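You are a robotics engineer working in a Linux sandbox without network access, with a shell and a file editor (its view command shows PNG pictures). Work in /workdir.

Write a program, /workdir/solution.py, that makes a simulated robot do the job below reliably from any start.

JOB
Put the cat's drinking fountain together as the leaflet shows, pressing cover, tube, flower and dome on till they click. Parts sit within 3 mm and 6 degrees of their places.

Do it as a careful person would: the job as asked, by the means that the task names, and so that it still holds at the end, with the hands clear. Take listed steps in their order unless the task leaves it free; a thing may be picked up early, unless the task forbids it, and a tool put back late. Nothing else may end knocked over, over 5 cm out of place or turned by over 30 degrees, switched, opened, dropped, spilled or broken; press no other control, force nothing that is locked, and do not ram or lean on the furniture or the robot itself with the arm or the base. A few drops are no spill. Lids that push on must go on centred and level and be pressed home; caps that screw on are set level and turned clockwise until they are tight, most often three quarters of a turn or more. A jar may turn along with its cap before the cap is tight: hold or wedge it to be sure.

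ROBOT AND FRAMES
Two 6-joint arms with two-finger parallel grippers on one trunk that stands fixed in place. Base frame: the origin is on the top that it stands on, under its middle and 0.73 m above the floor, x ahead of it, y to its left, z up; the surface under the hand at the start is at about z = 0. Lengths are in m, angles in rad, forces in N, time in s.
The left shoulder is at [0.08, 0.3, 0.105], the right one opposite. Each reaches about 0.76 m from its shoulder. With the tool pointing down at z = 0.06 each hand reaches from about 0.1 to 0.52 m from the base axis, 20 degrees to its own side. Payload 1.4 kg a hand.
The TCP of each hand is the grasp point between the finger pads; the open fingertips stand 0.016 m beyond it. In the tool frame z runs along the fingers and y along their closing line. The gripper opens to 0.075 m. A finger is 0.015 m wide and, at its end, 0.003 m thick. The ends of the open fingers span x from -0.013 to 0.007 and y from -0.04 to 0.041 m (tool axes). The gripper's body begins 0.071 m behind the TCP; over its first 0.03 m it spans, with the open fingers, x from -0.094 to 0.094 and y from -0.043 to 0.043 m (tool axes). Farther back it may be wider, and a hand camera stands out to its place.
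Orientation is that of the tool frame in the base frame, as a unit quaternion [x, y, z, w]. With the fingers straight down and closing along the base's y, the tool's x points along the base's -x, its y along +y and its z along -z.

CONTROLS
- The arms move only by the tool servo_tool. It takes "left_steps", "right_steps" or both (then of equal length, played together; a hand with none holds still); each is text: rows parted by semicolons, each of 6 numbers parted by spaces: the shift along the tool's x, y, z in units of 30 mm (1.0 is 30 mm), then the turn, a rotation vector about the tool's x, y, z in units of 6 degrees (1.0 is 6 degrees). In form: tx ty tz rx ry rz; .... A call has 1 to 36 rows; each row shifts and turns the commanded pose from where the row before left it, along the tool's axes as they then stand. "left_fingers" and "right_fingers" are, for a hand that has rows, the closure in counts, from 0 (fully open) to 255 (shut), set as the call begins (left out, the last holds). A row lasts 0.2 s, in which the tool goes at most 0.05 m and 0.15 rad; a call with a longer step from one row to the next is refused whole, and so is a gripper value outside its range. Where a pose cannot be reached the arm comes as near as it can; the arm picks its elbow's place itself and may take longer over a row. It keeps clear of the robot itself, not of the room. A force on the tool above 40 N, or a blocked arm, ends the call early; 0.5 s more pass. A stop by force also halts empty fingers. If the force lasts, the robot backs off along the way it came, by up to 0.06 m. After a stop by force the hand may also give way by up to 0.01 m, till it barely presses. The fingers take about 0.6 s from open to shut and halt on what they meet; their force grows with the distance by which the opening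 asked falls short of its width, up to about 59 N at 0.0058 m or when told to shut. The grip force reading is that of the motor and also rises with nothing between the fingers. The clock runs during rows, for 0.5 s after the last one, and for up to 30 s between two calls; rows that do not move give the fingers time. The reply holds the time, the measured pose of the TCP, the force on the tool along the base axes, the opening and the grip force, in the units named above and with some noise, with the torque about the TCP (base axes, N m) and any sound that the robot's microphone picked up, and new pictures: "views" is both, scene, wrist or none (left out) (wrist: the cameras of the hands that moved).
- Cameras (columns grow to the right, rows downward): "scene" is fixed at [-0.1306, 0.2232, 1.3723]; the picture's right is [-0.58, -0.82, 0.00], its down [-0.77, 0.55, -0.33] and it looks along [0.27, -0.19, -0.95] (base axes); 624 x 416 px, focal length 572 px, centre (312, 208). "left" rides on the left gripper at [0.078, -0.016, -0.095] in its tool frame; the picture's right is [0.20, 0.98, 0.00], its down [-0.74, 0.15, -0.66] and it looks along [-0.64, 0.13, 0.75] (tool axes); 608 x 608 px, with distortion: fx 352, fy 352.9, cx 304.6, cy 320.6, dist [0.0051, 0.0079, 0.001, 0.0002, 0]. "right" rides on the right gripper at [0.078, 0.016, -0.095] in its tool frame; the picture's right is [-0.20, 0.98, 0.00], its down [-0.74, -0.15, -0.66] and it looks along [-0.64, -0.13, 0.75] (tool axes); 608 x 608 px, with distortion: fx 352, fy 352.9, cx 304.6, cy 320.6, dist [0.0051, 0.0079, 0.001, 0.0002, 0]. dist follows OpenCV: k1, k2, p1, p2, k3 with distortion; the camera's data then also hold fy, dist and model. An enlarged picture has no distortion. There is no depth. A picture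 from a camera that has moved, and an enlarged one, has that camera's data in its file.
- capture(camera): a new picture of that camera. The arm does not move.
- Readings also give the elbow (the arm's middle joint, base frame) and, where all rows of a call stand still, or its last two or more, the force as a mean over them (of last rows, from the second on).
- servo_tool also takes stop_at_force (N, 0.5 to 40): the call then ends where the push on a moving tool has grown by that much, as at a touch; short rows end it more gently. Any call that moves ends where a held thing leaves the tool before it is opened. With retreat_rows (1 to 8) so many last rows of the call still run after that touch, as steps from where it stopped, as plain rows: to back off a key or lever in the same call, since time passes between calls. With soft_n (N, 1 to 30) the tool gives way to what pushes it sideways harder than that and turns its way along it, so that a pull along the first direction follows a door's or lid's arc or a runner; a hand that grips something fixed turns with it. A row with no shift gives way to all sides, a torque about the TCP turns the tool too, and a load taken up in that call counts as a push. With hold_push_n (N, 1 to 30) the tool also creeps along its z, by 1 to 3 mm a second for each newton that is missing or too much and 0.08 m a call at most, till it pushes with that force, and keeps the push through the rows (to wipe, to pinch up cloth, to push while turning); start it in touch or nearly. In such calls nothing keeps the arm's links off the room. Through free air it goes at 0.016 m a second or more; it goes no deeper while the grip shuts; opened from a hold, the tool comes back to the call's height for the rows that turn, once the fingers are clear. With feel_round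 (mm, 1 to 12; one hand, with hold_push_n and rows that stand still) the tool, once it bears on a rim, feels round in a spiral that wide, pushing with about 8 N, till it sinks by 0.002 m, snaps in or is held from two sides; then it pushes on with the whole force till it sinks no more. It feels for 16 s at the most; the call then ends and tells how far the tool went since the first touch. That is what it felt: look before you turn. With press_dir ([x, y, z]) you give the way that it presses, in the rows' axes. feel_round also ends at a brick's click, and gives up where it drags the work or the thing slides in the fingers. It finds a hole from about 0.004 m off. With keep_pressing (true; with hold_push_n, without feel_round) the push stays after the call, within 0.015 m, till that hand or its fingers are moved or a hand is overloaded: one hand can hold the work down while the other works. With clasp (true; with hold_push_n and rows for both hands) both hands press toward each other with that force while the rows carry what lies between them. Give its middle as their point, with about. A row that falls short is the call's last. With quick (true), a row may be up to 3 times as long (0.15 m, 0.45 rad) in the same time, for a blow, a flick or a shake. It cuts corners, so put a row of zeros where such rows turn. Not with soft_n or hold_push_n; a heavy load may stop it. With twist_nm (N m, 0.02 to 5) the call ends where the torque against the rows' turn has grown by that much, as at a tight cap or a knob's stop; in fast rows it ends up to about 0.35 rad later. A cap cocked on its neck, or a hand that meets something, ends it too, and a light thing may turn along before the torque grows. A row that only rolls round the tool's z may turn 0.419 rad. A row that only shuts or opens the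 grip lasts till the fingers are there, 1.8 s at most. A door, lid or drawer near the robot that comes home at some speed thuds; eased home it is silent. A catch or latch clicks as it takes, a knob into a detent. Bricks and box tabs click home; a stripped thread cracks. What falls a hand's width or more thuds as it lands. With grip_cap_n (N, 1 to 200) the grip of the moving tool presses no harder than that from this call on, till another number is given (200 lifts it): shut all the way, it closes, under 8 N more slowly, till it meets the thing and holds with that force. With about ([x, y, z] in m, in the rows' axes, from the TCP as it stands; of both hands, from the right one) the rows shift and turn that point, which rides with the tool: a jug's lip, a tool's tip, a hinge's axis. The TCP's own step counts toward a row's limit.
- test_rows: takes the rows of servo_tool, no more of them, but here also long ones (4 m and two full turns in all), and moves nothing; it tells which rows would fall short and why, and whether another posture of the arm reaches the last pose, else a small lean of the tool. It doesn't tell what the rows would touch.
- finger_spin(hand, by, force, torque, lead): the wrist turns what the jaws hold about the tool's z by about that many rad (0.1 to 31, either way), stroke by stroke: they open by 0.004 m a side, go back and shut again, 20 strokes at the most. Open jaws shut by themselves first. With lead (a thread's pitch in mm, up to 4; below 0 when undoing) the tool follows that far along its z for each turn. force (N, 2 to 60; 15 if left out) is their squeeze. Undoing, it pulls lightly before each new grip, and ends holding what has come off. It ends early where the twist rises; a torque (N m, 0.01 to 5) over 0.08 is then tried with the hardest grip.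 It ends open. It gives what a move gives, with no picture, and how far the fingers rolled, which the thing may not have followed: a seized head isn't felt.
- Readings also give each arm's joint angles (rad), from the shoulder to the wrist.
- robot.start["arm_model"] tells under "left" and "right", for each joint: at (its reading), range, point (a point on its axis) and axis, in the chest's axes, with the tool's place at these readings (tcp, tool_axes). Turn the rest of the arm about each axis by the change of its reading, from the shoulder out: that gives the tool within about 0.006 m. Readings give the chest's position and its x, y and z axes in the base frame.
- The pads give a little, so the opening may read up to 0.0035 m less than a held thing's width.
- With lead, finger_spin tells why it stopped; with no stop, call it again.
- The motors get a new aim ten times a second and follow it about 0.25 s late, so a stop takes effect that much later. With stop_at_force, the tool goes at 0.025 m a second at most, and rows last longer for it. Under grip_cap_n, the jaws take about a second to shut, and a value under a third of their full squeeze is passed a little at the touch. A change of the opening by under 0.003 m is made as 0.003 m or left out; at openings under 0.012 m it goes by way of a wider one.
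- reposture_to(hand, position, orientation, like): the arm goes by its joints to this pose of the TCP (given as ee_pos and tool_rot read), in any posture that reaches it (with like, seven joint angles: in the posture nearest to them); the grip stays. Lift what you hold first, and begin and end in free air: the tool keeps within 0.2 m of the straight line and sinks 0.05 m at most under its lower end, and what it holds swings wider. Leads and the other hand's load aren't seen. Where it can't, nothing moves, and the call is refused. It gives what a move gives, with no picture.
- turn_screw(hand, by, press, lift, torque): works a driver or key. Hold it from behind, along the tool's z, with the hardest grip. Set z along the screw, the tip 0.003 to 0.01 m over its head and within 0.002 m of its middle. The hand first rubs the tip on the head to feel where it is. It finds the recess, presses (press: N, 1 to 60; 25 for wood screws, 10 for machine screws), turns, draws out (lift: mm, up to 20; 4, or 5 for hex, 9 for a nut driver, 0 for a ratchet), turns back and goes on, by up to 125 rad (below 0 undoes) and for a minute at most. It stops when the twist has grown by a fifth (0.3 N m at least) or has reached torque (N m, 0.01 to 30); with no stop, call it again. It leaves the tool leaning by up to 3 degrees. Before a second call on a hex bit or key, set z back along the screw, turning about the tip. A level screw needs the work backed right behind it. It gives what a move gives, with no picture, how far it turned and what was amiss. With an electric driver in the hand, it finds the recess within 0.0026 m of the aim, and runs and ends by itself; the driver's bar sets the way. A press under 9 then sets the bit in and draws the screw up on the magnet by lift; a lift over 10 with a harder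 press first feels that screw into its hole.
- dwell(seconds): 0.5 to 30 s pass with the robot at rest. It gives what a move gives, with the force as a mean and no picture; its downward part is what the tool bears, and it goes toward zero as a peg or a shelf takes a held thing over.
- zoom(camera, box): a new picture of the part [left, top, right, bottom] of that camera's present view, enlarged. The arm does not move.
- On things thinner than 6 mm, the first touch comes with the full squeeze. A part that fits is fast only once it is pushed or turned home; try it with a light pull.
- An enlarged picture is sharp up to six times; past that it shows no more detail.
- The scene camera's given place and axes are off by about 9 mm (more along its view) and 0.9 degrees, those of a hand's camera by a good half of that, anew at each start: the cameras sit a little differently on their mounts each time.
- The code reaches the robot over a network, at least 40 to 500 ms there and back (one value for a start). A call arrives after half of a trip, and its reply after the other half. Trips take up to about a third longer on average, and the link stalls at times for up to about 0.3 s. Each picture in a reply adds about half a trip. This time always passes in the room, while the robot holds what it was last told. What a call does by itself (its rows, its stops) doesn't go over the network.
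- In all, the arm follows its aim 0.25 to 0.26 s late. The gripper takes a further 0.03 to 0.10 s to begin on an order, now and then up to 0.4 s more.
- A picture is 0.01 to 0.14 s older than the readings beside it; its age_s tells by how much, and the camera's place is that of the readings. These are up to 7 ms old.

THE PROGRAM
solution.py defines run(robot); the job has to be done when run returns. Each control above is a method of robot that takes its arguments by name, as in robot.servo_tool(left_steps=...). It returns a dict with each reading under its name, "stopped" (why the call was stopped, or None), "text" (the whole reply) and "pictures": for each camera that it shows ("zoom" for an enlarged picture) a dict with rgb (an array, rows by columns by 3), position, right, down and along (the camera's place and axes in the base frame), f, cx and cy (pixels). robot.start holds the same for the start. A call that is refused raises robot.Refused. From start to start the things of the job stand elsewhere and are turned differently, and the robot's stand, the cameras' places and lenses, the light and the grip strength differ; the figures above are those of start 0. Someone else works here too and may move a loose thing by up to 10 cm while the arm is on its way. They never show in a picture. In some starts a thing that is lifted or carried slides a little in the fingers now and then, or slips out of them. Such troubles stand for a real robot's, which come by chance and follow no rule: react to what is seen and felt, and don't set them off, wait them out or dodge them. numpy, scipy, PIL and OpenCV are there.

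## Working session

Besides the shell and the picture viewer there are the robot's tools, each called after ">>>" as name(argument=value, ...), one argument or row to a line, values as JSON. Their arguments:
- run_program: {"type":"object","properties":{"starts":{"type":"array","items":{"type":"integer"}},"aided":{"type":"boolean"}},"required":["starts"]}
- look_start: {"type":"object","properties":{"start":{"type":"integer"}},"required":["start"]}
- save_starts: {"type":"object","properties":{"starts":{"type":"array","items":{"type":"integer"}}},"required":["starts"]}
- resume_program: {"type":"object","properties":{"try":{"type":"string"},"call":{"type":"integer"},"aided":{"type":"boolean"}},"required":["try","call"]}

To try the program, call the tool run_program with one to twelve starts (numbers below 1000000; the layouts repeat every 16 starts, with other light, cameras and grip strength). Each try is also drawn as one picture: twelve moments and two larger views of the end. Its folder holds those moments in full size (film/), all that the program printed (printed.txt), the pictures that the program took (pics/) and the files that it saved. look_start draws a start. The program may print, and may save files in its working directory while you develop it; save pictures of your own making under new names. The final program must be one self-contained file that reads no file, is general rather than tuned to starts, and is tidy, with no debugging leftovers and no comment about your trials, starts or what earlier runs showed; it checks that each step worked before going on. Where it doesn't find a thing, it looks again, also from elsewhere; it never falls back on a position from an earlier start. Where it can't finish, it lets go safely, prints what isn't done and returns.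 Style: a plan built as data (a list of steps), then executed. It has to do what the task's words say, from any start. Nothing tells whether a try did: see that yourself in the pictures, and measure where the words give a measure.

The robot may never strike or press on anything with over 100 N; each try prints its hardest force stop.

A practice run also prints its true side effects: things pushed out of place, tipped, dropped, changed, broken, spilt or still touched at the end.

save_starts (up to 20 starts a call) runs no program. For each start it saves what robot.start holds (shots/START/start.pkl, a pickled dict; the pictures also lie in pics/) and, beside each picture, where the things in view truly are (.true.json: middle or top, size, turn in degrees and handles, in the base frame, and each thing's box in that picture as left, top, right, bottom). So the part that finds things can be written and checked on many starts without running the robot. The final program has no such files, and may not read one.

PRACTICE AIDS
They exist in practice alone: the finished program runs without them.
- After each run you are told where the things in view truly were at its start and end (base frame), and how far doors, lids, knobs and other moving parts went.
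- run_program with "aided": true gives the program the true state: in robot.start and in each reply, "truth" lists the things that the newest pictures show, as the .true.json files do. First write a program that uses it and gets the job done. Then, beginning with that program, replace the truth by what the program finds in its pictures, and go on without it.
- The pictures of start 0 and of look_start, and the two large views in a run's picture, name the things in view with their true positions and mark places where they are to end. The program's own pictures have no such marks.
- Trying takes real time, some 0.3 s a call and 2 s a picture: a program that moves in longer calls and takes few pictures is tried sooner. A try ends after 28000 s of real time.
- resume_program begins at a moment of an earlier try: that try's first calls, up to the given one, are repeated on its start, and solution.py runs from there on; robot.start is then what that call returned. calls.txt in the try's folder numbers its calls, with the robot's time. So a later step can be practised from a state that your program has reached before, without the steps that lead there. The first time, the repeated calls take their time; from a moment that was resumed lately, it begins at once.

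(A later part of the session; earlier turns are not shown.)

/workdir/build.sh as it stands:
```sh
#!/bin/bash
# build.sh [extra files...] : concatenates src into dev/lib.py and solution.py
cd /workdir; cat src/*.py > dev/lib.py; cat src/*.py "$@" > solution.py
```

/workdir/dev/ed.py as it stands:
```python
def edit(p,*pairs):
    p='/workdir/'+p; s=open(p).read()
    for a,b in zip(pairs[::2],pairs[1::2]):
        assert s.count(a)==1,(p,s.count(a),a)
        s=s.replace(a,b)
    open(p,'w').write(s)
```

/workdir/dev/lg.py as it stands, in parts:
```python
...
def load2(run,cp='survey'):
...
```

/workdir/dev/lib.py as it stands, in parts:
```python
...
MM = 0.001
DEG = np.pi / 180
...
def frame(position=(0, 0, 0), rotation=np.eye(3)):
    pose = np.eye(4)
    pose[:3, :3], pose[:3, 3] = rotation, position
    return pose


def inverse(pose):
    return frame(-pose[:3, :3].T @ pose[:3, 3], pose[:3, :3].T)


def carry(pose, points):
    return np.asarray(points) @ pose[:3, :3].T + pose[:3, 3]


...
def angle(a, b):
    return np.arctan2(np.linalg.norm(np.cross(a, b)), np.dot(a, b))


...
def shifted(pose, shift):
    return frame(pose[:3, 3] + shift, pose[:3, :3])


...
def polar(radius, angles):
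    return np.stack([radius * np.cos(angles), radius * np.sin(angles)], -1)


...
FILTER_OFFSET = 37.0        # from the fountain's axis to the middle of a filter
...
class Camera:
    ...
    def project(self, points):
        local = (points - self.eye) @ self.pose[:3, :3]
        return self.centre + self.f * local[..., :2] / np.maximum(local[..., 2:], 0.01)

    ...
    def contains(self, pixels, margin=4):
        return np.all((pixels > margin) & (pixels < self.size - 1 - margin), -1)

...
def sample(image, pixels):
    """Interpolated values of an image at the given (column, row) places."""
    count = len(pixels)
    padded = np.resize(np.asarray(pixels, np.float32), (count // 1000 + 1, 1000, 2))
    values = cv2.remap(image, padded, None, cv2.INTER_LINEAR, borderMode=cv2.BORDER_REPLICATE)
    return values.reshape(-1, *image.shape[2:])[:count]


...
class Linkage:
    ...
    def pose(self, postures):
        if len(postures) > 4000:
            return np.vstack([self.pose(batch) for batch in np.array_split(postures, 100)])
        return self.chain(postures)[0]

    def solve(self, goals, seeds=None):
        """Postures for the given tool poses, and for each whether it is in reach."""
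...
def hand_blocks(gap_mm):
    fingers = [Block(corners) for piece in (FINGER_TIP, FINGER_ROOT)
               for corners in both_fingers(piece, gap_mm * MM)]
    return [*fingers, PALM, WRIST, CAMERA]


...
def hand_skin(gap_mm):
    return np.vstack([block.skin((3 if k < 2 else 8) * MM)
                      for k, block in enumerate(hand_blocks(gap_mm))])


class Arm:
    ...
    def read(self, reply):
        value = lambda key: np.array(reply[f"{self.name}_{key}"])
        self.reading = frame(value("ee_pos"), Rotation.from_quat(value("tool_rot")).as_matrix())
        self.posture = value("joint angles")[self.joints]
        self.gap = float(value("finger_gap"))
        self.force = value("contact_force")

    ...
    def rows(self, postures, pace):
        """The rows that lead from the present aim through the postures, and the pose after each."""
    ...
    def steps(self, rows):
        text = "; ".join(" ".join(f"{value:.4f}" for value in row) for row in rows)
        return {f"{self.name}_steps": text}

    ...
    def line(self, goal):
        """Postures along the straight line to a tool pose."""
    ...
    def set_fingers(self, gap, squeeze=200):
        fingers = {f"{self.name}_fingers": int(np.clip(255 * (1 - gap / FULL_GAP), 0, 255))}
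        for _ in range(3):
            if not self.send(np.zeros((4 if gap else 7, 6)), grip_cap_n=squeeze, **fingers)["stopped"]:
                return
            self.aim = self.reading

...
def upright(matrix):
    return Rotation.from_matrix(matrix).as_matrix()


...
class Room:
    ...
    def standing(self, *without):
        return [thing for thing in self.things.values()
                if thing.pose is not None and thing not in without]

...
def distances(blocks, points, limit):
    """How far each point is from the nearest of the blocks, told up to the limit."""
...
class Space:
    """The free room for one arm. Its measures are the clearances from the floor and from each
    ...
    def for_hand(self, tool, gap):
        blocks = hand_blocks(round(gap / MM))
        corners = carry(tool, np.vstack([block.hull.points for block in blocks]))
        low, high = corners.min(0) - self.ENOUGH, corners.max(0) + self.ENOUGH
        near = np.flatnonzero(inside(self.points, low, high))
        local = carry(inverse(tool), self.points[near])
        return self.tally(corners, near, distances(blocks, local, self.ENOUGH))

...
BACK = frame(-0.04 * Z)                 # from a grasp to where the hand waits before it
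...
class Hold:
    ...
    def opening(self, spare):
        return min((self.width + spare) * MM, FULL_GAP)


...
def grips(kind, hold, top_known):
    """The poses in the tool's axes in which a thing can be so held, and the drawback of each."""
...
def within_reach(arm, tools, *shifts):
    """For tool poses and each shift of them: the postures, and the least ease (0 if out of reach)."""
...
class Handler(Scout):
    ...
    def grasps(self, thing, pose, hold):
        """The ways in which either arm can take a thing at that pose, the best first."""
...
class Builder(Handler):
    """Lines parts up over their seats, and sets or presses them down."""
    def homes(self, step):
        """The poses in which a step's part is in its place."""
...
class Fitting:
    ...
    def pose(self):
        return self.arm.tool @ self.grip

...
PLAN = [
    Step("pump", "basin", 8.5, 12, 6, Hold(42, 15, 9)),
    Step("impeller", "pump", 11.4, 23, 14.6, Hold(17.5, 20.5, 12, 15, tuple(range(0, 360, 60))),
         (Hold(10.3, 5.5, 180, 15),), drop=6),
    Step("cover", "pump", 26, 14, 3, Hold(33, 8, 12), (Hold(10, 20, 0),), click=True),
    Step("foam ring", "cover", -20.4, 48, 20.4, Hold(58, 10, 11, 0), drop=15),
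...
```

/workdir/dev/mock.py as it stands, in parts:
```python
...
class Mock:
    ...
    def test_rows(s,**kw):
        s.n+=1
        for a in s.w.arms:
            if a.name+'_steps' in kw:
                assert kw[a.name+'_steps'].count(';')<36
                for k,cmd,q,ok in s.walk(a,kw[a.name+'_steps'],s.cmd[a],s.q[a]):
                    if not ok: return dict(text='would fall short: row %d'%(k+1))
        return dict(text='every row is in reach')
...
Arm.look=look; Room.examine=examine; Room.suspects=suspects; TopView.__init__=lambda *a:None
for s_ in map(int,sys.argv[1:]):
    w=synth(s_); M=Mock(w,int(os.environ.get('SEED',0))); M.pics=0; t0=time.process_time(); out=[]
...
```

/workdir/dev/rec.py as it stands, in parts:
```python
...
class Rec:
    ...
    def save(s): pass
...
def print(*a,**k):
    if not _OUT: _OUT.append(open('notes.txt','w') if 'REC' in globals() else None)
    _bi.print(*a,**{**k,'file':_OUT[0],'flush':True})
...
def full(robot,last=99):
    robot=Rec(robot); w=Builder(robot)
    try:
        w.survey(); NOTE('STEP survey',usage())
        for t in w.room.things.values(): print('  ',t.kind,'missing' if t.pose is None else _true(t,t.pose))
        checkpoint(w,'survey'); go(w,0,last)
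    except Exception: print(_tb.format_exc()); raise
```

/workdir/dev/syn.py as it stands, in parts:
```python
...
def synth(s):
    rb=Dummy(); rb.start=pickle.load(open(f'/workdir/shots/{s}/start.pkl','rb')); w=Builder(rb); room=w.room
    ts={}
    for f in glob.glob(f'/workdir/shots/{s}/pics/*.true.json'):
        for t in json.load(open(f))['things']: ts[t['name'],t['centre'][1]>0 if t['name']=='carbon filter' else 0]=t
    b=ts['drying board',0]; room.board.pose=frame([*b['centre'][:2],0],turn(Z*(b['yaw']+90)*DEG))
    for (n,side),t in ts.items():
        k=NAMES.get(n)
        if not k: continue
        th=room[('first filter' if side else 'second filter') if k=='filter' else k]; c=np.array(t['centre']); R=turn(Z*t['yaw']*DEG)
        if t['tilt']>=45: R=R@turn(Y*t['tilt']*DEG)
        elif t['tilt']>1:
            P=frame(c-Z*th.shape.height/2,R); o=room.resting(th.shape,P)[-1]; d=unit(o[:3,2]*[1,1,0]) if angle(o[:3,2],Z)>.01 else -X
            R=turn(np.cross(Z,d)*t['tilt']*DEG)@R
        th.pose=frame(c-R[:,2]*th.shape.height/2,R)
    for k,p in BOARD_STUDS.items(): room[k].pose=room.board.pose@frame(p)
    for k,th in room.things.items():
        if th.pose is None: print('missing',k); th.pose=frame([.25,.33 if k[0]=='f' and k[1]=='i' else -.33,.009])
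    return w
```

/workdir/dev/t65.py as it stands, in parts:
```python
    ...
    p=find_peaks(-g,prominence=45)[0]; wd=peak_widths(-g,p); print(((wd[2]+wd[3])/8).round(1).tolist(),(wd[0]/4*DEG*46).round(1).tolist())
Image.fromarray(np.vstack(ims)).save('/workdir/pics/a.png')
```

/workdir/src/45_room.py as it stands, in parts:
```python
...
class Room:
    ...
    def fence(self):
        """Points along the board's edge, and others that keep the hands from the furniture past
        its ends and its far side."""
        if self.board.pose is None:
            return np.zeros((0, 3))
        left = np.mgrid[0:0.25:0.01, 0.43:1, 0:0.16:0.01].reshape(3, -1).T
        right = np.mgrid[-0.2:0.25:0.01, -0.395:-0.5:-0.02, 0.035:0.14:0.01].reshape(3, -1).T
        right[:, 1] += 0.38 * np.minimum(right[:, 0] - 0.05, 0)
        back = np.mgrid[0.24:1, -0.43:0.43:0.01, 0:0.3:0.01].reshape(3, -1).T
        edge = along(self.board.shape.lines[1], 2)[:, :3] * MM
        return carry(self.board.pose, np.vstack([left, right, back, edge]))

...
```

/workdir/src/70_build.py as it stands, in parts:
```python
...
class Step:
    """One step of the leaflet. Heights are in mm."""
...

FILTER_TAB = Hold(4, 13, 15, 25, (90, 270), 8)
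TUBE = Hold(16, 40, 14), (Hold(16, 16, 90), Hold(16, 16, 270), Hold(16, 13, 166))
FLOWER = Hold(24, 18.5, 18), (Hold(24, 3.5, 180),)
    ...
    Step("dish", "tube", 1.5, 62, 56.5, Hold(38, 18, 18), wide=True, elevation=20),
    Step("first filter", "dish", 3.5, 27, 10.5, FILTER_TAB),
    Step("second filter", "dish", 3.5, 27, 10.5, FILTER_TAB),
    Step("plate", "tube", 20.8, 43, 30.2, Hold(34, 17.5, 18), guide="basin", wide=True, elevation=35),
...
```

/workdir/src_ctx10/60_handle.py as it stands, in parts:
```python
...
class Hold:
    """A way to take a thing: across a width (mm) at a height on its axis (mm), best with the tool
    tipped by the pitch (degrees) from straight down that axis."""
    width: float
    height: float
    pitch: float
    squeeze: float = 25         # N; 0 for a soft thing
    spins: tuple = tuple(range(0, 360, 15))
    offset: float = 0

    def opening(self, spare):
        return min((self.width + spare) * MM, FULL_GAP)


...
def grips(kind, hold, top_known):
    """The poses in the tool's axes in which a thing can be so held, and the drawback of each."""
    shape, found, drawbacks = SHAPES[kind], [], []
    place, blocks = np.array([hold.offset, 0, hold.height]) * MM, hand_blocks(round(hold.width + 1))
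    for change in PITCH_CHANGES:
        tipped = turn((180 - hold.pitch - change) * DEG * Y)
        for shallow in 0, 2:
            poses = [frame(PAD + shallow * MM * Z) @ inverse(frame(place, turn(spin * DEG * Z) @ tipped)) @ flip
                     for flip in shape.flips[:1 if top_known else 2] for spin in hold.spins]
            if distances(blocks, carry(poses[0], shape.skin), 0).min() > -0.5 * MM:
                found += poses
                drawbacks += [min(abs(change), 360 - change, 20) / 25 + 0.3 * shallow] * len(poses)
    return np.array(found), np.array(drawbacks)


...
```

```bash
cd /workdir/dev && cat syn.py | head -40; cat > t66.py <<'E'
exec(open('mock.py').read().split('for s_ in map')[0])
for s_,name in ((2,'dome'),(8,'second filter'),(8,'first filter'),(7,'dome')):
    w=synth(s_); M=Mock(w,0); step=[s for s in PLAN if s.part==name][0]; th=w.room[name]
    for s in PLAN[:PLAN.index(step)]: w.room[s.part].pose=w.homes(s)[0]; w.room[s.part].fitted=True
    print(s_,name,th.middle/MM,'board',w.room.board.pose[:3,3]/MM,'yaw',np.arctan2(*th.pose[1::-1,0])/DEG)
    f=w.room.fence; full=f(); w.room.fence=lambda: full[(full[:,1]>-0.39)|(full[:,2]<0.02)]
    right=full[(full[:,1]<=-0.39)&(full[:,2]>0.02)]
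    for g in w.grasps(th,th.pose,step.hold)[:40]:
        T=th.pose@inverse(g.grip); pts=carry(T,hand_skin(round(g.opening/MM))); low=pts[pts[:,2]<0.135]
        p=low[np.argmin(low[:,1])]
        print('  ',g.arm.name,'%.2f'%g.merit,'tilt %.0f'%(angle(T[:3,2],-Z)/DEG),'open %.0f'%(g.opening/MM),'extreme',p/MM,'clear %.1f'%(distances(hand_blocks(round(g.opening/MM)),carry(inverse(T),right),0.05).min()/MM))
        
E
python t66.py 2>&1 | awk '/^[0-9]/{c=0} {c++; if(c<=11) print}'
```

```text
from lg import *
import json
def synth(s):
    rb=Dummy(); rb.start=pickle.load(open(f'/workdir/shots/{s}/start.pkl','rb')); w=Builder(rb); room=w.room
    ts={}
    for f in glob.glob(f'/workdir/shots/{s}/pics/*.true.json'):
        for t in json.load(open(f))['things']: ts[t['name'],t['centre'][1]>0 if t['name']=='carbon filter' else 0]=t
    b=ts['drying board',0]; room.board.pose=frame([*b['centre'][:2],0],turn(Z*(b['yaw']+90)*DEG))
    for (n,side),t in ts.items():
        k=NAMES.get(n)
        if not k: continue
        th=room[('first filter' if side else 'second filter') if k=='filter' else k]; c=np.array(t['centre']); R=turn(Z*t['yaw']*DEG)
        if t['tilt']>=45: R=R@turn(Y*t['tilt']*DEG)
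        elif t['tilt']>1:
            P=frame(c-Z*th.shape.height/2,R); o=room.resting(th.shape,P)[-1]; d=unit(o[:3,2]*[1,1,0]) if angle(o[:3,2],Z)>.01 else -X
            R=turn(np.cross(Z,d)*t['tilt']*DEG)@R
        th.pose=frame(c-R[:,2]*th.shape.height/2,R)
    for k,p in BOARD_STUDS.items(): room[k].pose=room.board.pose@frame(p)
    for k,th in room.things.items():
        if th.pose is None: print('missing',k); th.pose=frame([.25,.33 if k[0]=='f' and k[1]=='i' else -.33,.009])
    return w
2 dome [ 336. -383.   18.] board [330. -15.   0.] yaw 121.99999999999999
   right 1.71 tilt 18 open 48 extreme [ 344.3 -525.   115.7] clear -26.0
   right 1.71 tilt 18 open 48 extreme [ 307.2 -522.3  115.7] clear -26.0
   right 1.71 tilt 18 open 48 extreme [ 371.1 -456.   122.4] clear -15.9
   right 1.71 tilt 18 open 48 extreme [ 351.  -462.7  122.4] clear -16.5
   right 1.71 tilt 18 open 48 extreme [ 329.9 -463.8  122.4] clear -16.8
   right 1.71 tilt 18 open 48 extreme [ 217.2 -461.2  115.7] clear -9.3
   right 1.71 tilt 18 open 48 extreme [ 241.4 -489.3  115.7] clear -18.7
   right 1.71 tilt 18 open 48 extreme [ 309.9 -435.9   82.6] clear -17.1
   right 1.71 tilt 18 open 48 extreme [ 290.3 -450.   122.4] clear -16.9
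   right 1.71 tilt 18 open 48 extreme [ 388.8 -444.5  122.4] clear -16.2
8 second filter [ 154. -344.   17.] board [330. -15.   0.] yaw -177.62744359297832
   right 0.30 tilt 39 open 20 extreme [  97.9 -543.5  128.5] clear -31.7
   right 0.05 tilt 39 open 12 extreme [  97.9 -543.5  128.5] clear -31.7
missing foam ring
8 first filter [228. 335.  19.] board [330. -15.   0.] yaw 142.0
   left 2.49 tilt 15 open 20 extreme [172.5 212.  128.7] clear 50.0
   left 2.37 tilt 12 open 20 extreme [176.6 217.3 131. ] clear 50.0
   left 2.37 tilt 18 open 20 extreme [169.2 207.7 121.7] clear 50.0
   left 2.26 tilt 9 open 20 extreme [180.7 222.5 132.9] clear 50.0
   left 2.24 tilt 21 open 20 extreme [166.1 203.8 114.4] clear 50.0
   left 2.10 tilt 5 open 20 extreme [186.1 229.4 131.9] clear 50.0
   left 2.07 tilt 25 open 20 extreme [162.3 199.  104.3] clear 50.0
   left 1.90 tilt 0 open 20 extreme [192.3 237.3 132. ] clear 50.0
   left 1.89 tilt 15 open 20 extreme [172.2 211.6 130.6] clear 50.0
   left 1.77 tilt 12 open 20 extreme [176.4 217.  133. ] clear 50.0
7 dome [ 367. -363.   18.] board [330. -15.   0.] yaw -180.0
   right 1.71 tilt 18 open 48 extreme [ 319.  -428.3  122.4] clear -13.5
   right 1.71 tilt 18 open 48 extreme [ 337.5 -438.5  122.4] clear -11.9
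   right 1.71 tilt 18 open 48 extreme [ 396.5 -438.5  122.4] clear -16.8
   right 1.71 tilt 18 open 48 extreme [ 399.6 -437.2  122.4] clear -16.9
   right 1.71 tilt 18 open 48 extreme [ 379.2 -443.1  122.4] clear -16.9
   right 1.71 tilt 18 open 48 extreme [ 339.  -415.    82.6] clear -1.0
   right 1.71 tilt 18 open 48 extreme [ 370.3 -505.2  115.7] clear -26.4
   right 1.71 tilt 18 open 48 extreme [ 333.4 -501.2  115.7] clear -26.4
   right 1.71 tilt 18 open 48 extreme [ 298.8 -487.8  115.7] clear -23.9
   right 1.71 tilt 18 open 48 extreme [ 268.8 -465.9  115.7] clear -9.9
```

View /workdir/shots/2/pics/000_scene.png

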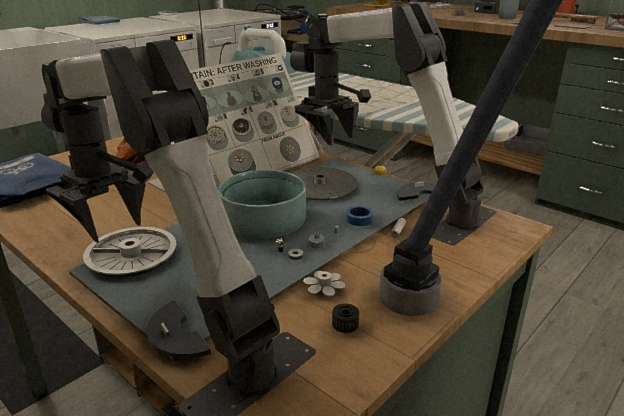

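```bash
cd /workdir/dev && ls -d ../runs/03[6-9]* | tr '\n' ' '; cat > t67.py <<'E'
from lg import *
ims=[]; level=float(sys.argv[1])
for run in sys.argv[2:]:
    w,V,R=load2(run,'survey'); B=w.room.board.pose
    xs,ys=np.arange(-0.36,0.3,0.001),np.arange(-0.3,-0.62,-0.001)
    P=carry(B,np.stack(np.meshgrid(xs,ys,[level]),-1).reshape(-1,3)); tot=np.zeros((len(P),3)); wt=np.zeros(len(P))
    for n in V:
        if R[n][0]!='capture' or R[n][1]['camera']!='right': continue
        v=V[n][0](); u=v.project(P); ok=np.flatnonzero(v.contains(u)&((P-v.eye)@v.pose[:3,2]>0.02)); 
        if not len(ok): continue
        r=v.eye-P[ok]; q=(r[:,2]/np.sum(r**2,1))**4*sample(v.free,u[ok]); tot[ok]+=sample(v.rgb,u[ok])*q[:,None]; wt[ok]+=q
    im=(tot/np.maximum(wt,1e-20)[:,None]).reshape(len(ys),len(xs),3); im=np.clip(im*(200/np.percentile(im[im>0],90)),0,255).astype(np.uint8).copy()
    px=lambda x,y:(int((x+.36)*1000),int((-.3-y)*1000))
    for x in np.arange(-.3,.3,.1): cv2.putText(im,'%.1f'%x,px(x,-.315),0,.4,(255,255,0),1); cv2.line(im,px(x,-.3),px(x,-.62),(255,255,0),1)
    for y in (-.4,-.45,-.5,-.55): cv2.putText(im,'%.2f'%y,px(-.36,y),0,.4,(255,255,0),1); cv2.line(im,px(-.36,y),px(.3,y),(255,255,0),1)
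    cv2.polylines(im,[np.array([px(-.2,-.49),px(.05,-.395),px(.25,-.395)])],0,(255,0,0),1); cv2.putText(im,run,(200,310),0,.5,(0,255,255),1)
    ims.append(im)
Image.fromarray(np.vstack([np.hstack(ims[k:k+2]) for k in range(0,len(ims),2)])).save('/workdir/pics/a.png')
E
python t67.py 0.128 038_start98 039_start119 039_start127 039_start122
```

```text
../runs/036_start101 ../runs/037_start101 ../runs/038_start101 ../runs/038_start102 ../runs/038_start103 ../runs/038_start104 ../runs/038_start107 ../runs/038_start108 ../runs/038_start96 ../runs/038_start97 ../runs/038_start98 ../runs/038_start99 ../runs/039_start112 ../runs/039_start115 ../runs/039_start116 ../runs/039_start119 ../runs/039_start121 ../runs/039_start122 ../runs/039_start124 ../runs/039_start125 ../runs/039_start126 ../runs/039_start127 
```

View /workdir/pics/a.png

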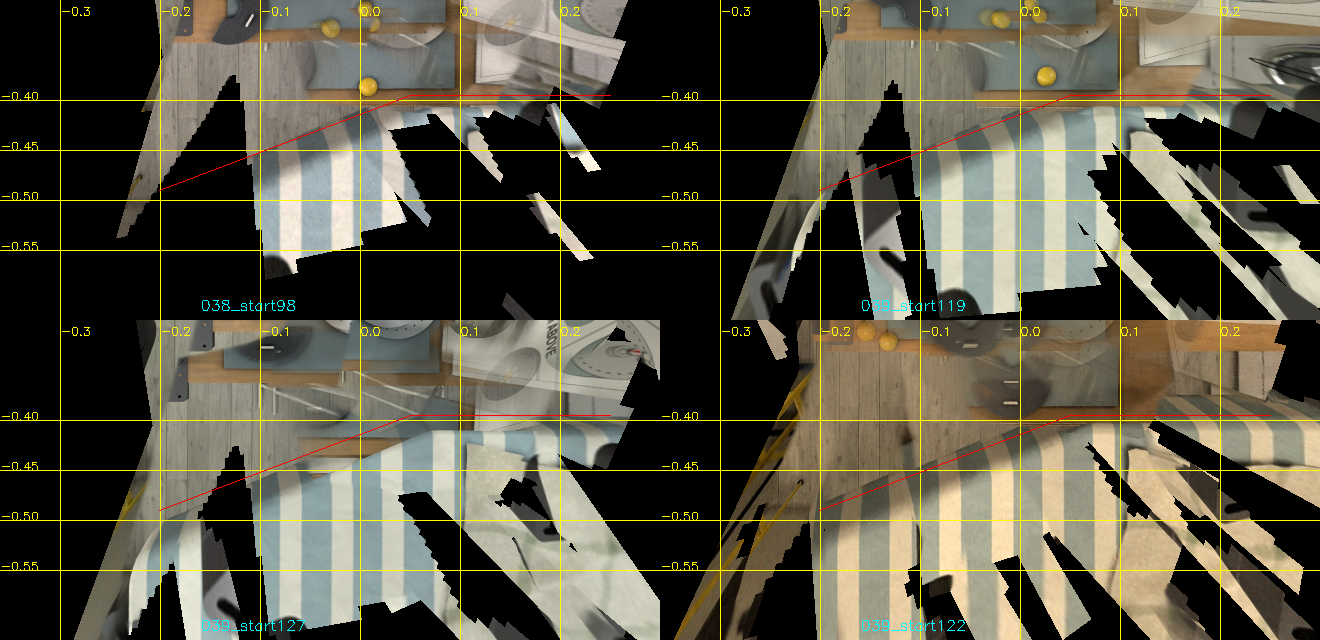

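```bash
cd /workdir && grep -n "filter\|!!\|cut" runs/038_start104/notes.txt | tail -22 | cut -c1-170; echo; grep -n "dome\|!!\|cut" runs/038_start98/notes.txt | tail -8 | cut -c1-170; cat dev/t63.py
```

```text
5:   filter err[-1.7 -0.1 -1.8] tilt 13.2/12
6:   filter err[-0.1  0.3  0.6] tilt 0.3/0
79:#186 t299   !! None snap
136:#292 t483   !! None snap
169:#346 t573   !! None snap

221:#451 t813 inspect dome sup 0.89 n68 err[ 1.  -1.9  2.5] tilt 0.4/0 pic 93
222:#456 t824 take dome sup 0.89 n68 err[ 1.8 -1.9  1.6] tilt 1.2/0 pic 94 [ 1.   0.1 -0.9  0.8 -1.2  0. ]
225:#465 t838 grip dome sup 0.84 n55 err[ 2.6 -1.7  1.9] tilt 1.2/0 pic 95 [-1.5  0.4 -0.4 -0.3 -0.   0.1]
226:#468 t846 grip dome sup 0.86 n54 err[-2.3 -0.2  0.8] tilt 0.9/1 pic 96 [-0.7 -0.6  0.8  0.5 -0.1 -0.1]
247:   before push [('riser tube', [0.375, -0.014, 0.086], 179.0, 0), ('flower spout', [0.375, -0.014, 0.12], -79.0, 0), ('flower dome', [0.375, -0.014, 0.137], 153.0, 0)
252:#499 t888   !! None snap
255:#502 t895 STEP dome True real 3561 cpu 117 rss 370
257:CHECKPOINT dome call 502
import pickle,numpy as np,sys,glob
np.set_printoptions(precision=3,suppress=True,linewidth=200)
d=glob.glob('/workdir/runs/'+sys.argv[1])[0]; lo,hi=int(sys.argv[2]),int(sys.argv[3])
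with open(d+'/log.pks','rb') as f:
    while True:
        try: n,name,kw,r=pickle.load(f)
        except Exception: break
        if n>hi: break
        if n>=lo and name=='servo_tool':
            h='left' if 'left_steps' in kw else 'right'
            print(n,h[0],len(kw[h+'_steps'].split(';')),r[h+'_ee_pos'],np.array(r[h+'_joint angles']),r[h+'_contact_force'],r[h+'_finger_gap'],str(r['stopped'] or '')[:30])
```

```bash
cd /workdir && cat > /tmp/e3.py <<'E'
import sys; sys.path.insert(0,'/workdir/dev')
from ed import edit
edit('src/45_room.py','''        right = np.mgrid[-0.2:0.25:0.01, -0.395:-0.5:-0.02, 0.035:0.14:0.01].reshape(3, -1).T
        right[:, 1] += 0.38 * np.minimum(right[:, 0] - 0.05, 0)
''','''        right = np.mgrid[-0.23:0.25:0.01, -0.403:-0.51:-0.015, 0.083:0.14:0.01].reshape(3, -1).T
        right[:, 1] += 0.38 * np.minimum(right[:, 0] - 0.06, 0)
''')
edit('src/60_handle.py','''    """A way to take a thing: across a width (mm) at a height on its axis (mm), best with the tool
    tipped by the pitch (degrees) from straight down that axis."""''','''    """A way to take a thing: across a width (mm) at a height (mm), best with the tool tipped by
    the pitch (degrees) from straight down the thing's axis."""''',
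'''    offset: float = 0
''','''    middle: tuple = (0, 0)      # where on the thing the fingers close (mm)
''','np.array([hold.offset, 0, hold.height])','np.array([*hold.middle, hold.height])')
edit('src/70_build.py','''FILTER_TAB = Hold(4, 13, 15, 25, (90, 270), 8)
''','''FILTER = (Hold(4, 13, 15, 25, (90, 270), (8, 0)),
          tuple(Hold(48.7, 5, 10, 12, (90 + side, 270 + side), tuple(polar(46.15, side * DEG) - (FILTER_OFFSET, 0)))
                for side in (-55, -30, 30, 55)))
''','''Step("first filter", "dish", 3.5, 27, 10.5, FILTER_TAB)''','''Step("first filter", "dish", 3.5, 27, 10.5, *FILTER)''','''Step("second filter", "dish", 3.5, 27, 10.5, FILTER_TAB)''','''Step("second filter", "dish", 3.5, 27, 10.5, *FILTER)''')
E
python /tmp/e3.py && ./build.sh dev/rec.py dev/x7.py && cd dev && cat > t66.py <<'E'
exec(open('mock.py').read().split('for s_ in map')[0])
for s_,name in ((2,'dome'),(8,'second filter'),(7,'dome')):
    w=synth(s_); M=Mock(w,0); step=[s for s in PLAN if s.part==name][0]; th=w.room[name]
    for s in PLAN[:PLAN.index(step)]: w.room[s.part].pose=w.homes(s)[0]; w.room[s.part].fitted=True
    print(s_,name,th.middle/MM,'board',w.room.board.pose[:3,3]/MM,'yaw',np.arctan2(*th.pose[1::-1,0])/DEG)
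    full=w.room.fence(); right=full[(full[:,1]<=-0.39)&(full[:,2]>0.02)]
    for hold in step.hold,*step.spares:
      gs=w.grasps(th,th.pose,hold); print(' hold',hold.spins[:2],len(gs))
      for g in gs[:3]:
        T=th.pose@inverse(g.grip); pts=carry(T,hand_skin(round(g.opening/MM))); low=pts[pts[:,2]<0.135]
        p=low[np.argmin(low[:,1])]
        print('  ',g.arm.name,'%.2f'%g.merit,'tilt %.0f'%(angle(T[:3,2],-Z)/DEG),'open %.0f'%(g.opening/MM),'extreme',p/MM,'clear %.1f'%(distances(hand_blocks(round(g.opening/MM)),carry(inverse(T),right),0.05).min()/MM),g.posture)
print(w.arms[1].told.limits.T.round(2).tolist())
E
python t66.py 2>&1
```

```text
2 dome [ 336. -383.   18.] board [330. -15.   0.] yaw 121.99999999999999
 hold (0, 15) 28
   right 1.70 tilt 18 open 48 extreme [ 217.2 -461.2  115.7] clear 1.3 [-0.3 -0.1  2.1  0.8  1.4 -0.6]
   right 1.58 tilt 15 open 48 extreme [ 222.3 -459.6  122.7] clear 1.3 [-0.3 -0.   2.1  0.9  1.4 -0.6]
   right 1.55 tilt 21 open 48 extreme [ 212.4 -462.6  108.4] clear 1.3 [-0.4 -0.1  2.2  0.8  1.3 -0.6]
missing foam ring
8 second filter [ 154. -344.   17.] board [330. -15.   0.] yaw -177.62744359297832
 hold (90, 270) 0
Traceback (most recent call last):
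ValueError: not enough values to unpack (expected 2, got 1)

During handling of the above exception, another exception occurred:

Traceback (most recent call last):
  File "/workdir/dev/t66.py", line 8, in <module>
    gs=w.grasps(th,th.pose,hold); print(' hold',hold.spins[:2],len(gs))
  File "<string>", line 1901, in grasps
numpy.linalg.LinAlgError: 1-dimensional array given. Array must be at least two-dimensional
```

```bash
cd /workdir && sed -i 's/Hold(48.7, 5, 10, 12,/Hold(50, 5, 10, 12,/; s/polar(46.15, side/polar(45.5, side/' src/70_build.py && ./build.sh dev/rec.py dev/x7.py && cd dev && python t66.py 2>&1 | tail -22
```

```text
2 dome [ 336. -383.   18.] board [330. -15.   0.] yaw 121.99999999999999
 hold (0, 15) 28
   right 1.70 tilt 18 open 48 extreme [ 217.2 -461.2  115.7] clear 1.3 [-0.3 -0.1  2.1  0.8  1.4 -0.6]
   right 1.58 tilt 15 open 48 extreme [ 222.3 -459.6  122.7] clear 1.3 [-0.3 -0.   2.1  0.9  1.4 -0.6]
   right 1.55 tilt 21 open 48 extreme [ 212.4 -462.6  108.4] clear 1.3 [-0.4 -0.1  2.2  0.8  1.3 -0.6]
missing foam ring
8 second filter [ 154. -344.   17.] board [330. -15.   0.] yaw -177.62744359297832
 hold (90, 270) 0
 hold (35, 215) 0
 hold (60, 240) 0
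 hold (120, 300) 0
 hold (145, 325) 0
missing cover
7 dome [ 367. -363.   18.] board [330. -15.   0.] yaw -180.0
 hold (0, 15) 78
   right 1.71 tilt 18 open 48 extreme [ 339.  -415.    82.6] clear 7.0 [-0.2  0.   2.   0.8  1.5 -0.2]
   right 1.71 tilt 18 open 48 extreme [ 245.5 -437.   115.7] clear 10.1 [-0.2  0.   2.   0.8  1.4 -0.5]
   right 1.63 tilt 15 open 48 extreme [ 342.6 -415.    84. ] clear 7.0 [-0.2  0.1  2.   0.8  1.5 -0.2]
[[-2.58, -1.54, 0.03, -1.54, 0.03, -2.06], [3.02, 2.06, 3.05, 1.54, 3.11, 2.06]]
```

```bash
cd /workdir/dev && cat > t68.py <<'E'
exec(open('mock.py').read().split('for s_ in map')[0])
w=synth(8); M=Mock(w,0); name='second filter'; step=[s for s in PLAN if s.part==name][0]; th=w.room[name]
for s in PLAN[:PLAN.index(step)]: w.room[s.part].pose=w.homes(s)[0]; w.room[s.part].fitted=True
names=['floor','trunk','footL','footR']+[t.kind for t in w.room.standing(th)]+['fence']
print(th.pose.round(3).tolist())
holds=[step.hold]+[Hold(50,5,10,12,(90+side,270+side),tuple(polar(45.5,side*DEG)-(37,0))) for side in (-75,-60,-45,-30,30,45,60,75)]
for hold in holds:
  options,drawbacks=grips(th.kind,hold,False); tools=th.pose@np.linalg.inv(options); k0=tools[:,2,2]<-0.3; tools=tools[k0]
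  for arm in w.arms:
    q,ok=arm.true.solve(tools); ahead=tools[:,:3,3]-(tools@BACK)[:,:3,3]; h,e=within_reach(arm,tools@BACK,ahead,ahead+0.025*Z)
    if not ok.any(): continue
    sp=Space(w.room,arm,[th],alone=True); out=[]
    for k in np.flatnonzero(ok):
        c=sp.for_hand(tools[k],hold.opening(8)); out.append((round(c.min()/MM),names[c.argmin()],'tilt%.0f'%(angle(tools[k,:3,2],-Z)/DEG),round(float(e[k]),2)))
    print(hold.spins,arm.name,len(tools),ok.sum(),(e>0).sum(),sorted(out,reverse=True)[:5])
E
python t68.py
```

```text
missing foam ring
[[-0.987, 0.063, -0.15, 0.155], [-0.041, -0.989, -0.144, -0.343], [-0.157, -0.136, 0.978, 0.007], [0.0, 0.0, 0.0, 1.0]]
(90, 270) right 48 28 27 [(-11, 'footR', 'tilt25', 0.99), (-11, 'footR', 'tilt25', 0.96), (-12, 'footR', 'tilt17', 1.0), (-12, 'footR', 'tilt17', 1.0), (-13, 'footR', 'tilt12', 1.0)]
(15, 195) right 42 18 14 [(-27, 'footR', 'tilt51', 0.0), (-27, 'footR', 'tilt51', 0.0), (-27, 'footR', 'tilt43', 0.0), (-27, 'footR', 'tilt43', 0.0), (-27, 'footR', 'tilt36', 0.69)]
(30, 210) right 48 26 24 [(-17, 'footR', 'tilt5', 0.37), (-18, 'footR', 'tilt8', 0.36), (-18, 'footR', 'tilt8', 0.33), (-18, 'footR', 'tilt5', 0.34), (-18, 'footR', 'tilt17', 0.28)]
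(45, 225) right 32 22 18 [(-11, 'footR', 'tilt28', 0.37), (-12, 'footR', 'tilt28', 0.41), (-13, 'footR', 'tilt8', 0.0), (-13, 'footR', 'tilt32', 0.19), (-13, 'footR', 'tilt32', 0.15)]
(60, 240) right 40 30 26 [(-10, 'footR', 'tilt19', 0.55), (-10, 'footR', 'tilt16', 0.67), (-10, 'footR', 'tilt16', 0.63), (-11, 'footR', 'tilt7', 0.87), (-11, 'footR', 'tilt12', 0.76)]
(120, 300) right 32 16 14 [(-25, 'footR', 'tilt14', 1.0), (-26, 'footR', 'tilt39', 0.0), (-26, 'footR', 'tilt16', 1.0), (-26, 'footR', 'tilt13', 1.0), (-27, 'footR', 'tilt39', 0.0)]
(135, 315) right 38 19 19 [(-19, 'footR', 'tilt42', 0.58), (-20, 'footR', 'tilt42', 0.65), (-24, 'footR', 'tilt35', 0.9), (-24, 'footR', 'tilt35', 0.87), (-26, 'footR', 'tilt28', 1.0)]
(150, 330) right 64 34 30 [(-6, 'fence', 'tilt14', 1.0), (-6, 'fence', 'tilt14', 1.0), (-13, 'fence', 'tilt20', 1.0), (-13, 'fence', 'tilt20', 1.0), (-14, 'footR', 'tilt11', 1.0)]
(165, 345) right 60 38 34 [(0, 'fence', 'tilt10', 1.0), (0, 'fence', 'tilt10', 1.0), (-1, 'footR', 'tilt12', 1.0), (-1, 'footR', 'tilt12', 1.0), (-3, 'footR', 'tilt15', 1.0)]
```

```bash
cd /workdir && python -c "
from PIL import Image
a=Image.open('shots/8/pics/000_scene.png'); a.resize((a.width*2,a.height*2),Image.LANCZOS).save('pics/a.png')"
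```

```text
(no output)
```

View /workdir/pics/a.png

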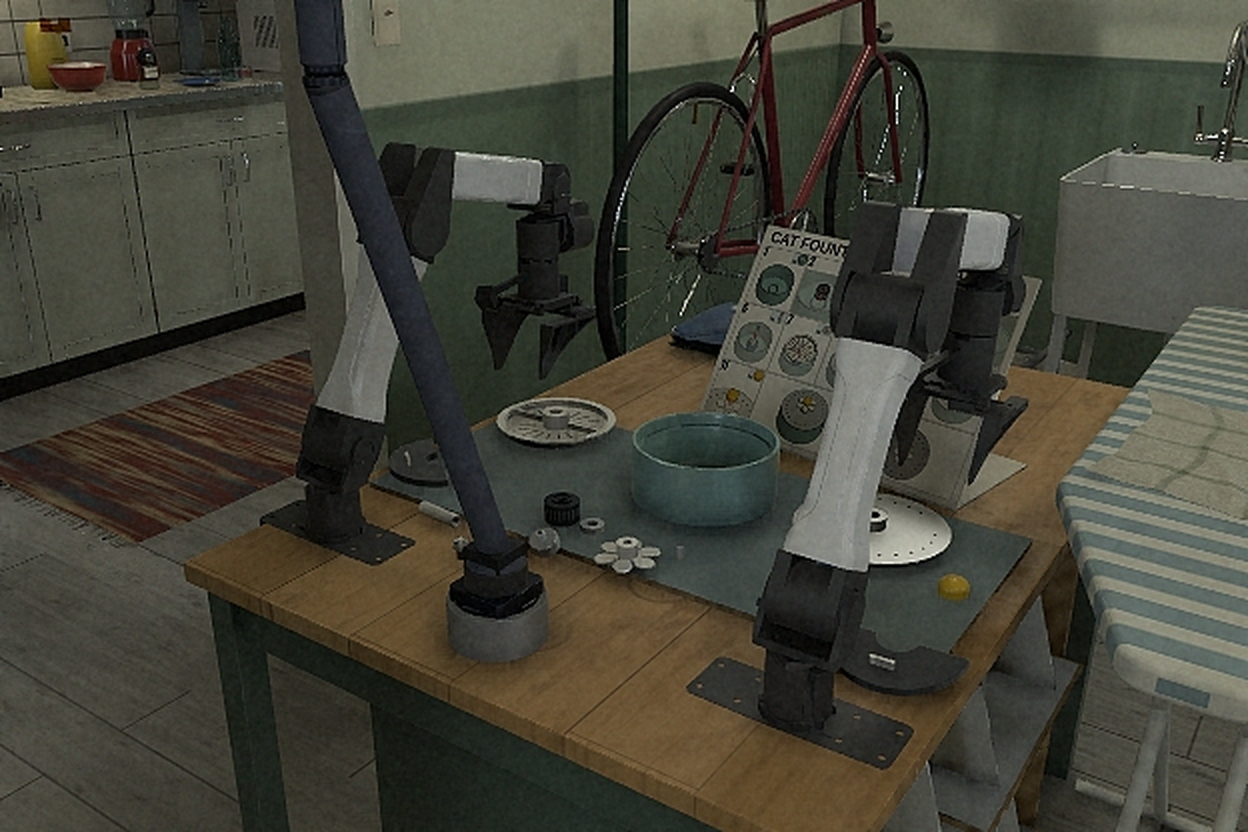

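```bash
cd /workdir && cat > dev/x8.py <<'E'

def run(robot):
    w=Builder(robot); th=w.room['second filter']; arm=w.arms[1]
    P=np.array([[-0.987, 0.063, -0.15, 0.155], [-0.041, -0.989, -0.144, -0.343], [-0.157, -0.136, 0.978, 0.007], [0.0, 0.0, 0.0, 1.0]]); P[:3,:3]=upright(P[:3,:3])
    w.room.board.pose=frame([.33,-.015,0]); print(arm.told.points.round(3).tolist())
    holds=[FILTER[0]]+[Hold(50,5,10,12,(90+side,270+side),tuple(polar(45.5,side*DEG)-(37,0))) for side in (-30,45,60,75)]
    sp=Space(w.room,arm,[],alone=True)
    for hold in holds:
        arm.set_fingers(hold.opening(8))
        options,drawbacks=grips(th.kind,hold,False); tools=P@np.linalg.inv(options); k0=tools[:,2,2]<-0.55; tools=tools[k0]
        q,ok=arm.true.solve(tools); ahead=tools[:,:3,3]-(tools@BACK)[:,:3,3]; h,e=within_reach(arm,tools@BACK,ahead,ahead+0.025*Z)
        print(hold.spins)
        ks=np.flatnonzero(e>0); seen=[]
        for k in ks:
            if any(np.abs(tools[k,:3,:3]-s).max()<1e-3 for s in seen): continue
            seen.append(tools[k,:3,:3])
            up=arm.true.solve(shifted(tools[k]@BACK,0.04*Z+0.04*X),h[k])[0][0]
            text=robot.test_rows(**arm.steps(arm.rows([up,h[k],q[k]],np.inf)[0]))['text']
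            c=sp.for_hand(tools[k],hold.opening(8))/MM
            print('  z',tools[k,:3,2].round(2),'x',tools[k,:3,0].round(1),'floor %.0f foot %.0f fence %.0f'%(c[0],c[3],c[-1]),re.sub(r'\s+',' ',text)[11:110] if 'row ' in text and 'every' not in text else 'OK')
E
./build.sh dev/x8.py
```

```text
(no output)
```

>>> run_program(
  starts=[8],
)

```text
start 8: the program ran to its end; ended at 32 s after 76 calls; force stops 0; side effects: none; picture: runs/040_start8/film.png
truly, at the start (base frame, m): cordless pump middle [0.222, 0.089, 0.024], turned 73.0 degrees; impeller middle [0.095, 0.135, 0.012], turned -80.0 degrees; filter dish middle [0.442, 0.267, 0.022], turned 2.0 degrees; carbon filter middle [0.228, 0.335, 0.019], turned 142.0 degrees; carbon filter middle [0.154, -0.344, 0.017], turned -177.0 degrees; drinking plate middle [0.4, -0.225, 0.021], turned -90.0 degrees; impeller cover middle [0.157, 0.066, 0.018], turned 21.0 degrees; riser tube middle [0.15, 0.219, 0.008], turned -178.0 degrees; flower spout middle [0.18, -0.033, 0.022], turned 21.0 degrees; flower dome middle [0.324, -0.35, 0.018], turned 167.0 degrees; fountain basin middle [0.375, -0.015, 0.047], turned -90.0 degrees; drying board middle [0.33, -0.015, 0.012], turned -90.0 degrees; fountain leaflet middle [0.656, -0.092, 0.133], turned -100.0 degrees; linen napkin middle [0.568, -0.602, 0.131], its own corners [[0.735, -0.441, 0.132], [0.431, -0.437, 0.134], [0.413, -0.744, 0.131], [0.718, -0.749, 0.131]], 100% lying open; hub leaflet middle [0.61, -0.309, -0.207], turned -180.0 degrees; badge stand leaflet middle [0.175, -0.309, -0.207], turned -180.0 degrees
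truly, at the end (base frame, m): cordless pump middle [0.222, 0.089, 0.024], turned 73.0 degrees; impeller middle [0.095, 0.135, 0.012], turned -80.0 degrees; filter dish middle [0.442, 0.267, 0.022], turned 2.0 degrees; carbon filter middle [0.228, 0.335, 0.019], turned 142.0 degrees; carbon filter middle [0.154, -0.344, 0.017], turned -177.0 degrees; drinking plate middle [0.4, -0.225, 0.021], turned -90.0 degrees; impeller cover middle [0.157, 0.066, 0.018], turned 21.0 degrees; riser tube middle [0.15, 0.219, 0.008], turned -178.0 degrees; flower spout middle [0.18, -0.033, 0.022], turned 21.0 degrees; flower dome middle [0.324, -0.35, 0.018], turned 167.0 degrees; fountain basin middle [0.375, -0.015, 0.047], turned -90.0 degrees; drying board middle [0.33, -0.015, 0.012], turned -90.0 degrees; fountain leaflet middle [0.656, -0.092, 0.133], turned -100.0 degrees; linen napkin middle [0.568, -0.602, 0.131], its own corners [[0.735, -0.441, 0.132], [0.431, -0.437, 0.134], [0.413, -0.744, 0.131], [0.718, -0.749, 0.131]], 100% lying open; hub leaflet middle [0.61, -0.309, -0.207], turned -180.0 degrees; badge stand leaflet middle [0.175, -0.309, -0.207], turned -180.0 degrees
 row 1, 2, 3 (row 1: joint 6 at its end (1 is at the shoulder); short by 0.051 m a
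(165, 345)
  z [ 0.32  0.1  -0.94] x [-0.9  0.2 -0.3] floor -1 foot -5 fence 9 would fall short: row 3 (row 3: the arm would meet the robot's body; short by 0.04 m and 0.0 rad; n
  z [ 0.36  0.09 -0.93] x [-0.9  0.2 -0.3] floor -1 foot -6 fence 11 would fall short: row 2, 3 (row 2: the arm would meet the robot's body; short by 0.02 m and 0.0 rad
  z [ 0.27  0.12 -0.96] x [-0.9  0.2 -0.2] floor -0 foot -4 fence 7 would fall short: row 3 (row 3: the arm would meet the robot's body; short by 0.034 m and 0.0 rad; 
  z [ 0.41  0.08 -0.91] x [-0.9  0.2 -0.4] floor -1 foot -7 fence 14 would fall short: row 2, 3 (row 2: the arm would meet the robot's body; short by 0.035 m and 0.0 ra
  z [ 0.22  0.13 -0.97] x [-1.   0.2 -0.2] floor -0 foot -3 fence 5 would fall short: row 3 (row 3: the arm would meet the robot's body; short by 0.026 m and 0.0 rad; 
  z [ 0.47  0.06 -0.88] x [-0.9  0.3 -0.4] floor -1 foot -9 fence 15 would fall short: row 2, 3 (row 2: the arm would meet the robot's body; short by 0.053 m and 0.0 ra
  z [ 0.15  0.14 -0.98] x [-1.   0.2 -0.1] floor 0 foot -0 fence 3 would fall short: row 3 (row 3: the arm would meet the robot's body; short by 0.015 m and 0.0 rad; 
  z [ 0.55  0.04 -0.84] x [-0.8  0.3 -0.5] floor -2 foot -11 fence 14 would fall short: row 1, 2, 3 (row 1: the arm would meet the robot's body; short by 0.029 m and 0.0
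  z [ 0.06  0.16 -0.98] x [-1.   0.2 -0. ] floor 1 foot 1 fence 1 OK
  z [ 0.64  0.01 -0.77] x [-0.7  0.3 -0.6] floor -2 foot -14 fence 13 would fall short: row 1, 2, 3 (row 1: the arm would meet the robot's body; short by 0.052 m and 0.1
  z [-0.05  0.19 -0.98] x [-1.   0.2  0.1] floor 0 foot 4 fence -3 OK
  z [ 0.35  0.1  -0.93] x [ 0.9 -0.2  0.3] floor -1 foot -11 fence 8 would fall short: row 1, 2, 3 (row 1: joint 6 at its end (1 is at the shoulder); short by 0.068 m a
  z [-0.43  0.24 -0.87] x [-0.9  0.1  0.5] floor -1 foot 22 fence -22 would fall short: row 1 (row 1: joint 4 at its end (1 is at the shoulder); short by 0.058 m and 0.1
  z [ 0.68 -0.01 -0.73] x [ 0.7 -0.3  0.7] floor -2 foot -17 fence 1 would fall short: row 1, 2, 3 (row 1: joint 6 at its end (1 is at the shoulder); short by 0.059 m a
  z [-0.19  0.21 -0.96] x [-1.   0.2  0.2] floor -0 foot 11 fence -6 OK
  z [ 0.47  0.06 -0.88] x [ 0.9 -0.3  0.4] floor -1 foot -14 fence 6 would fall short: row 1, 2, 3 (row 1: joint 6 at its end (1 is at the shoulder); short by 0.065 m a
```

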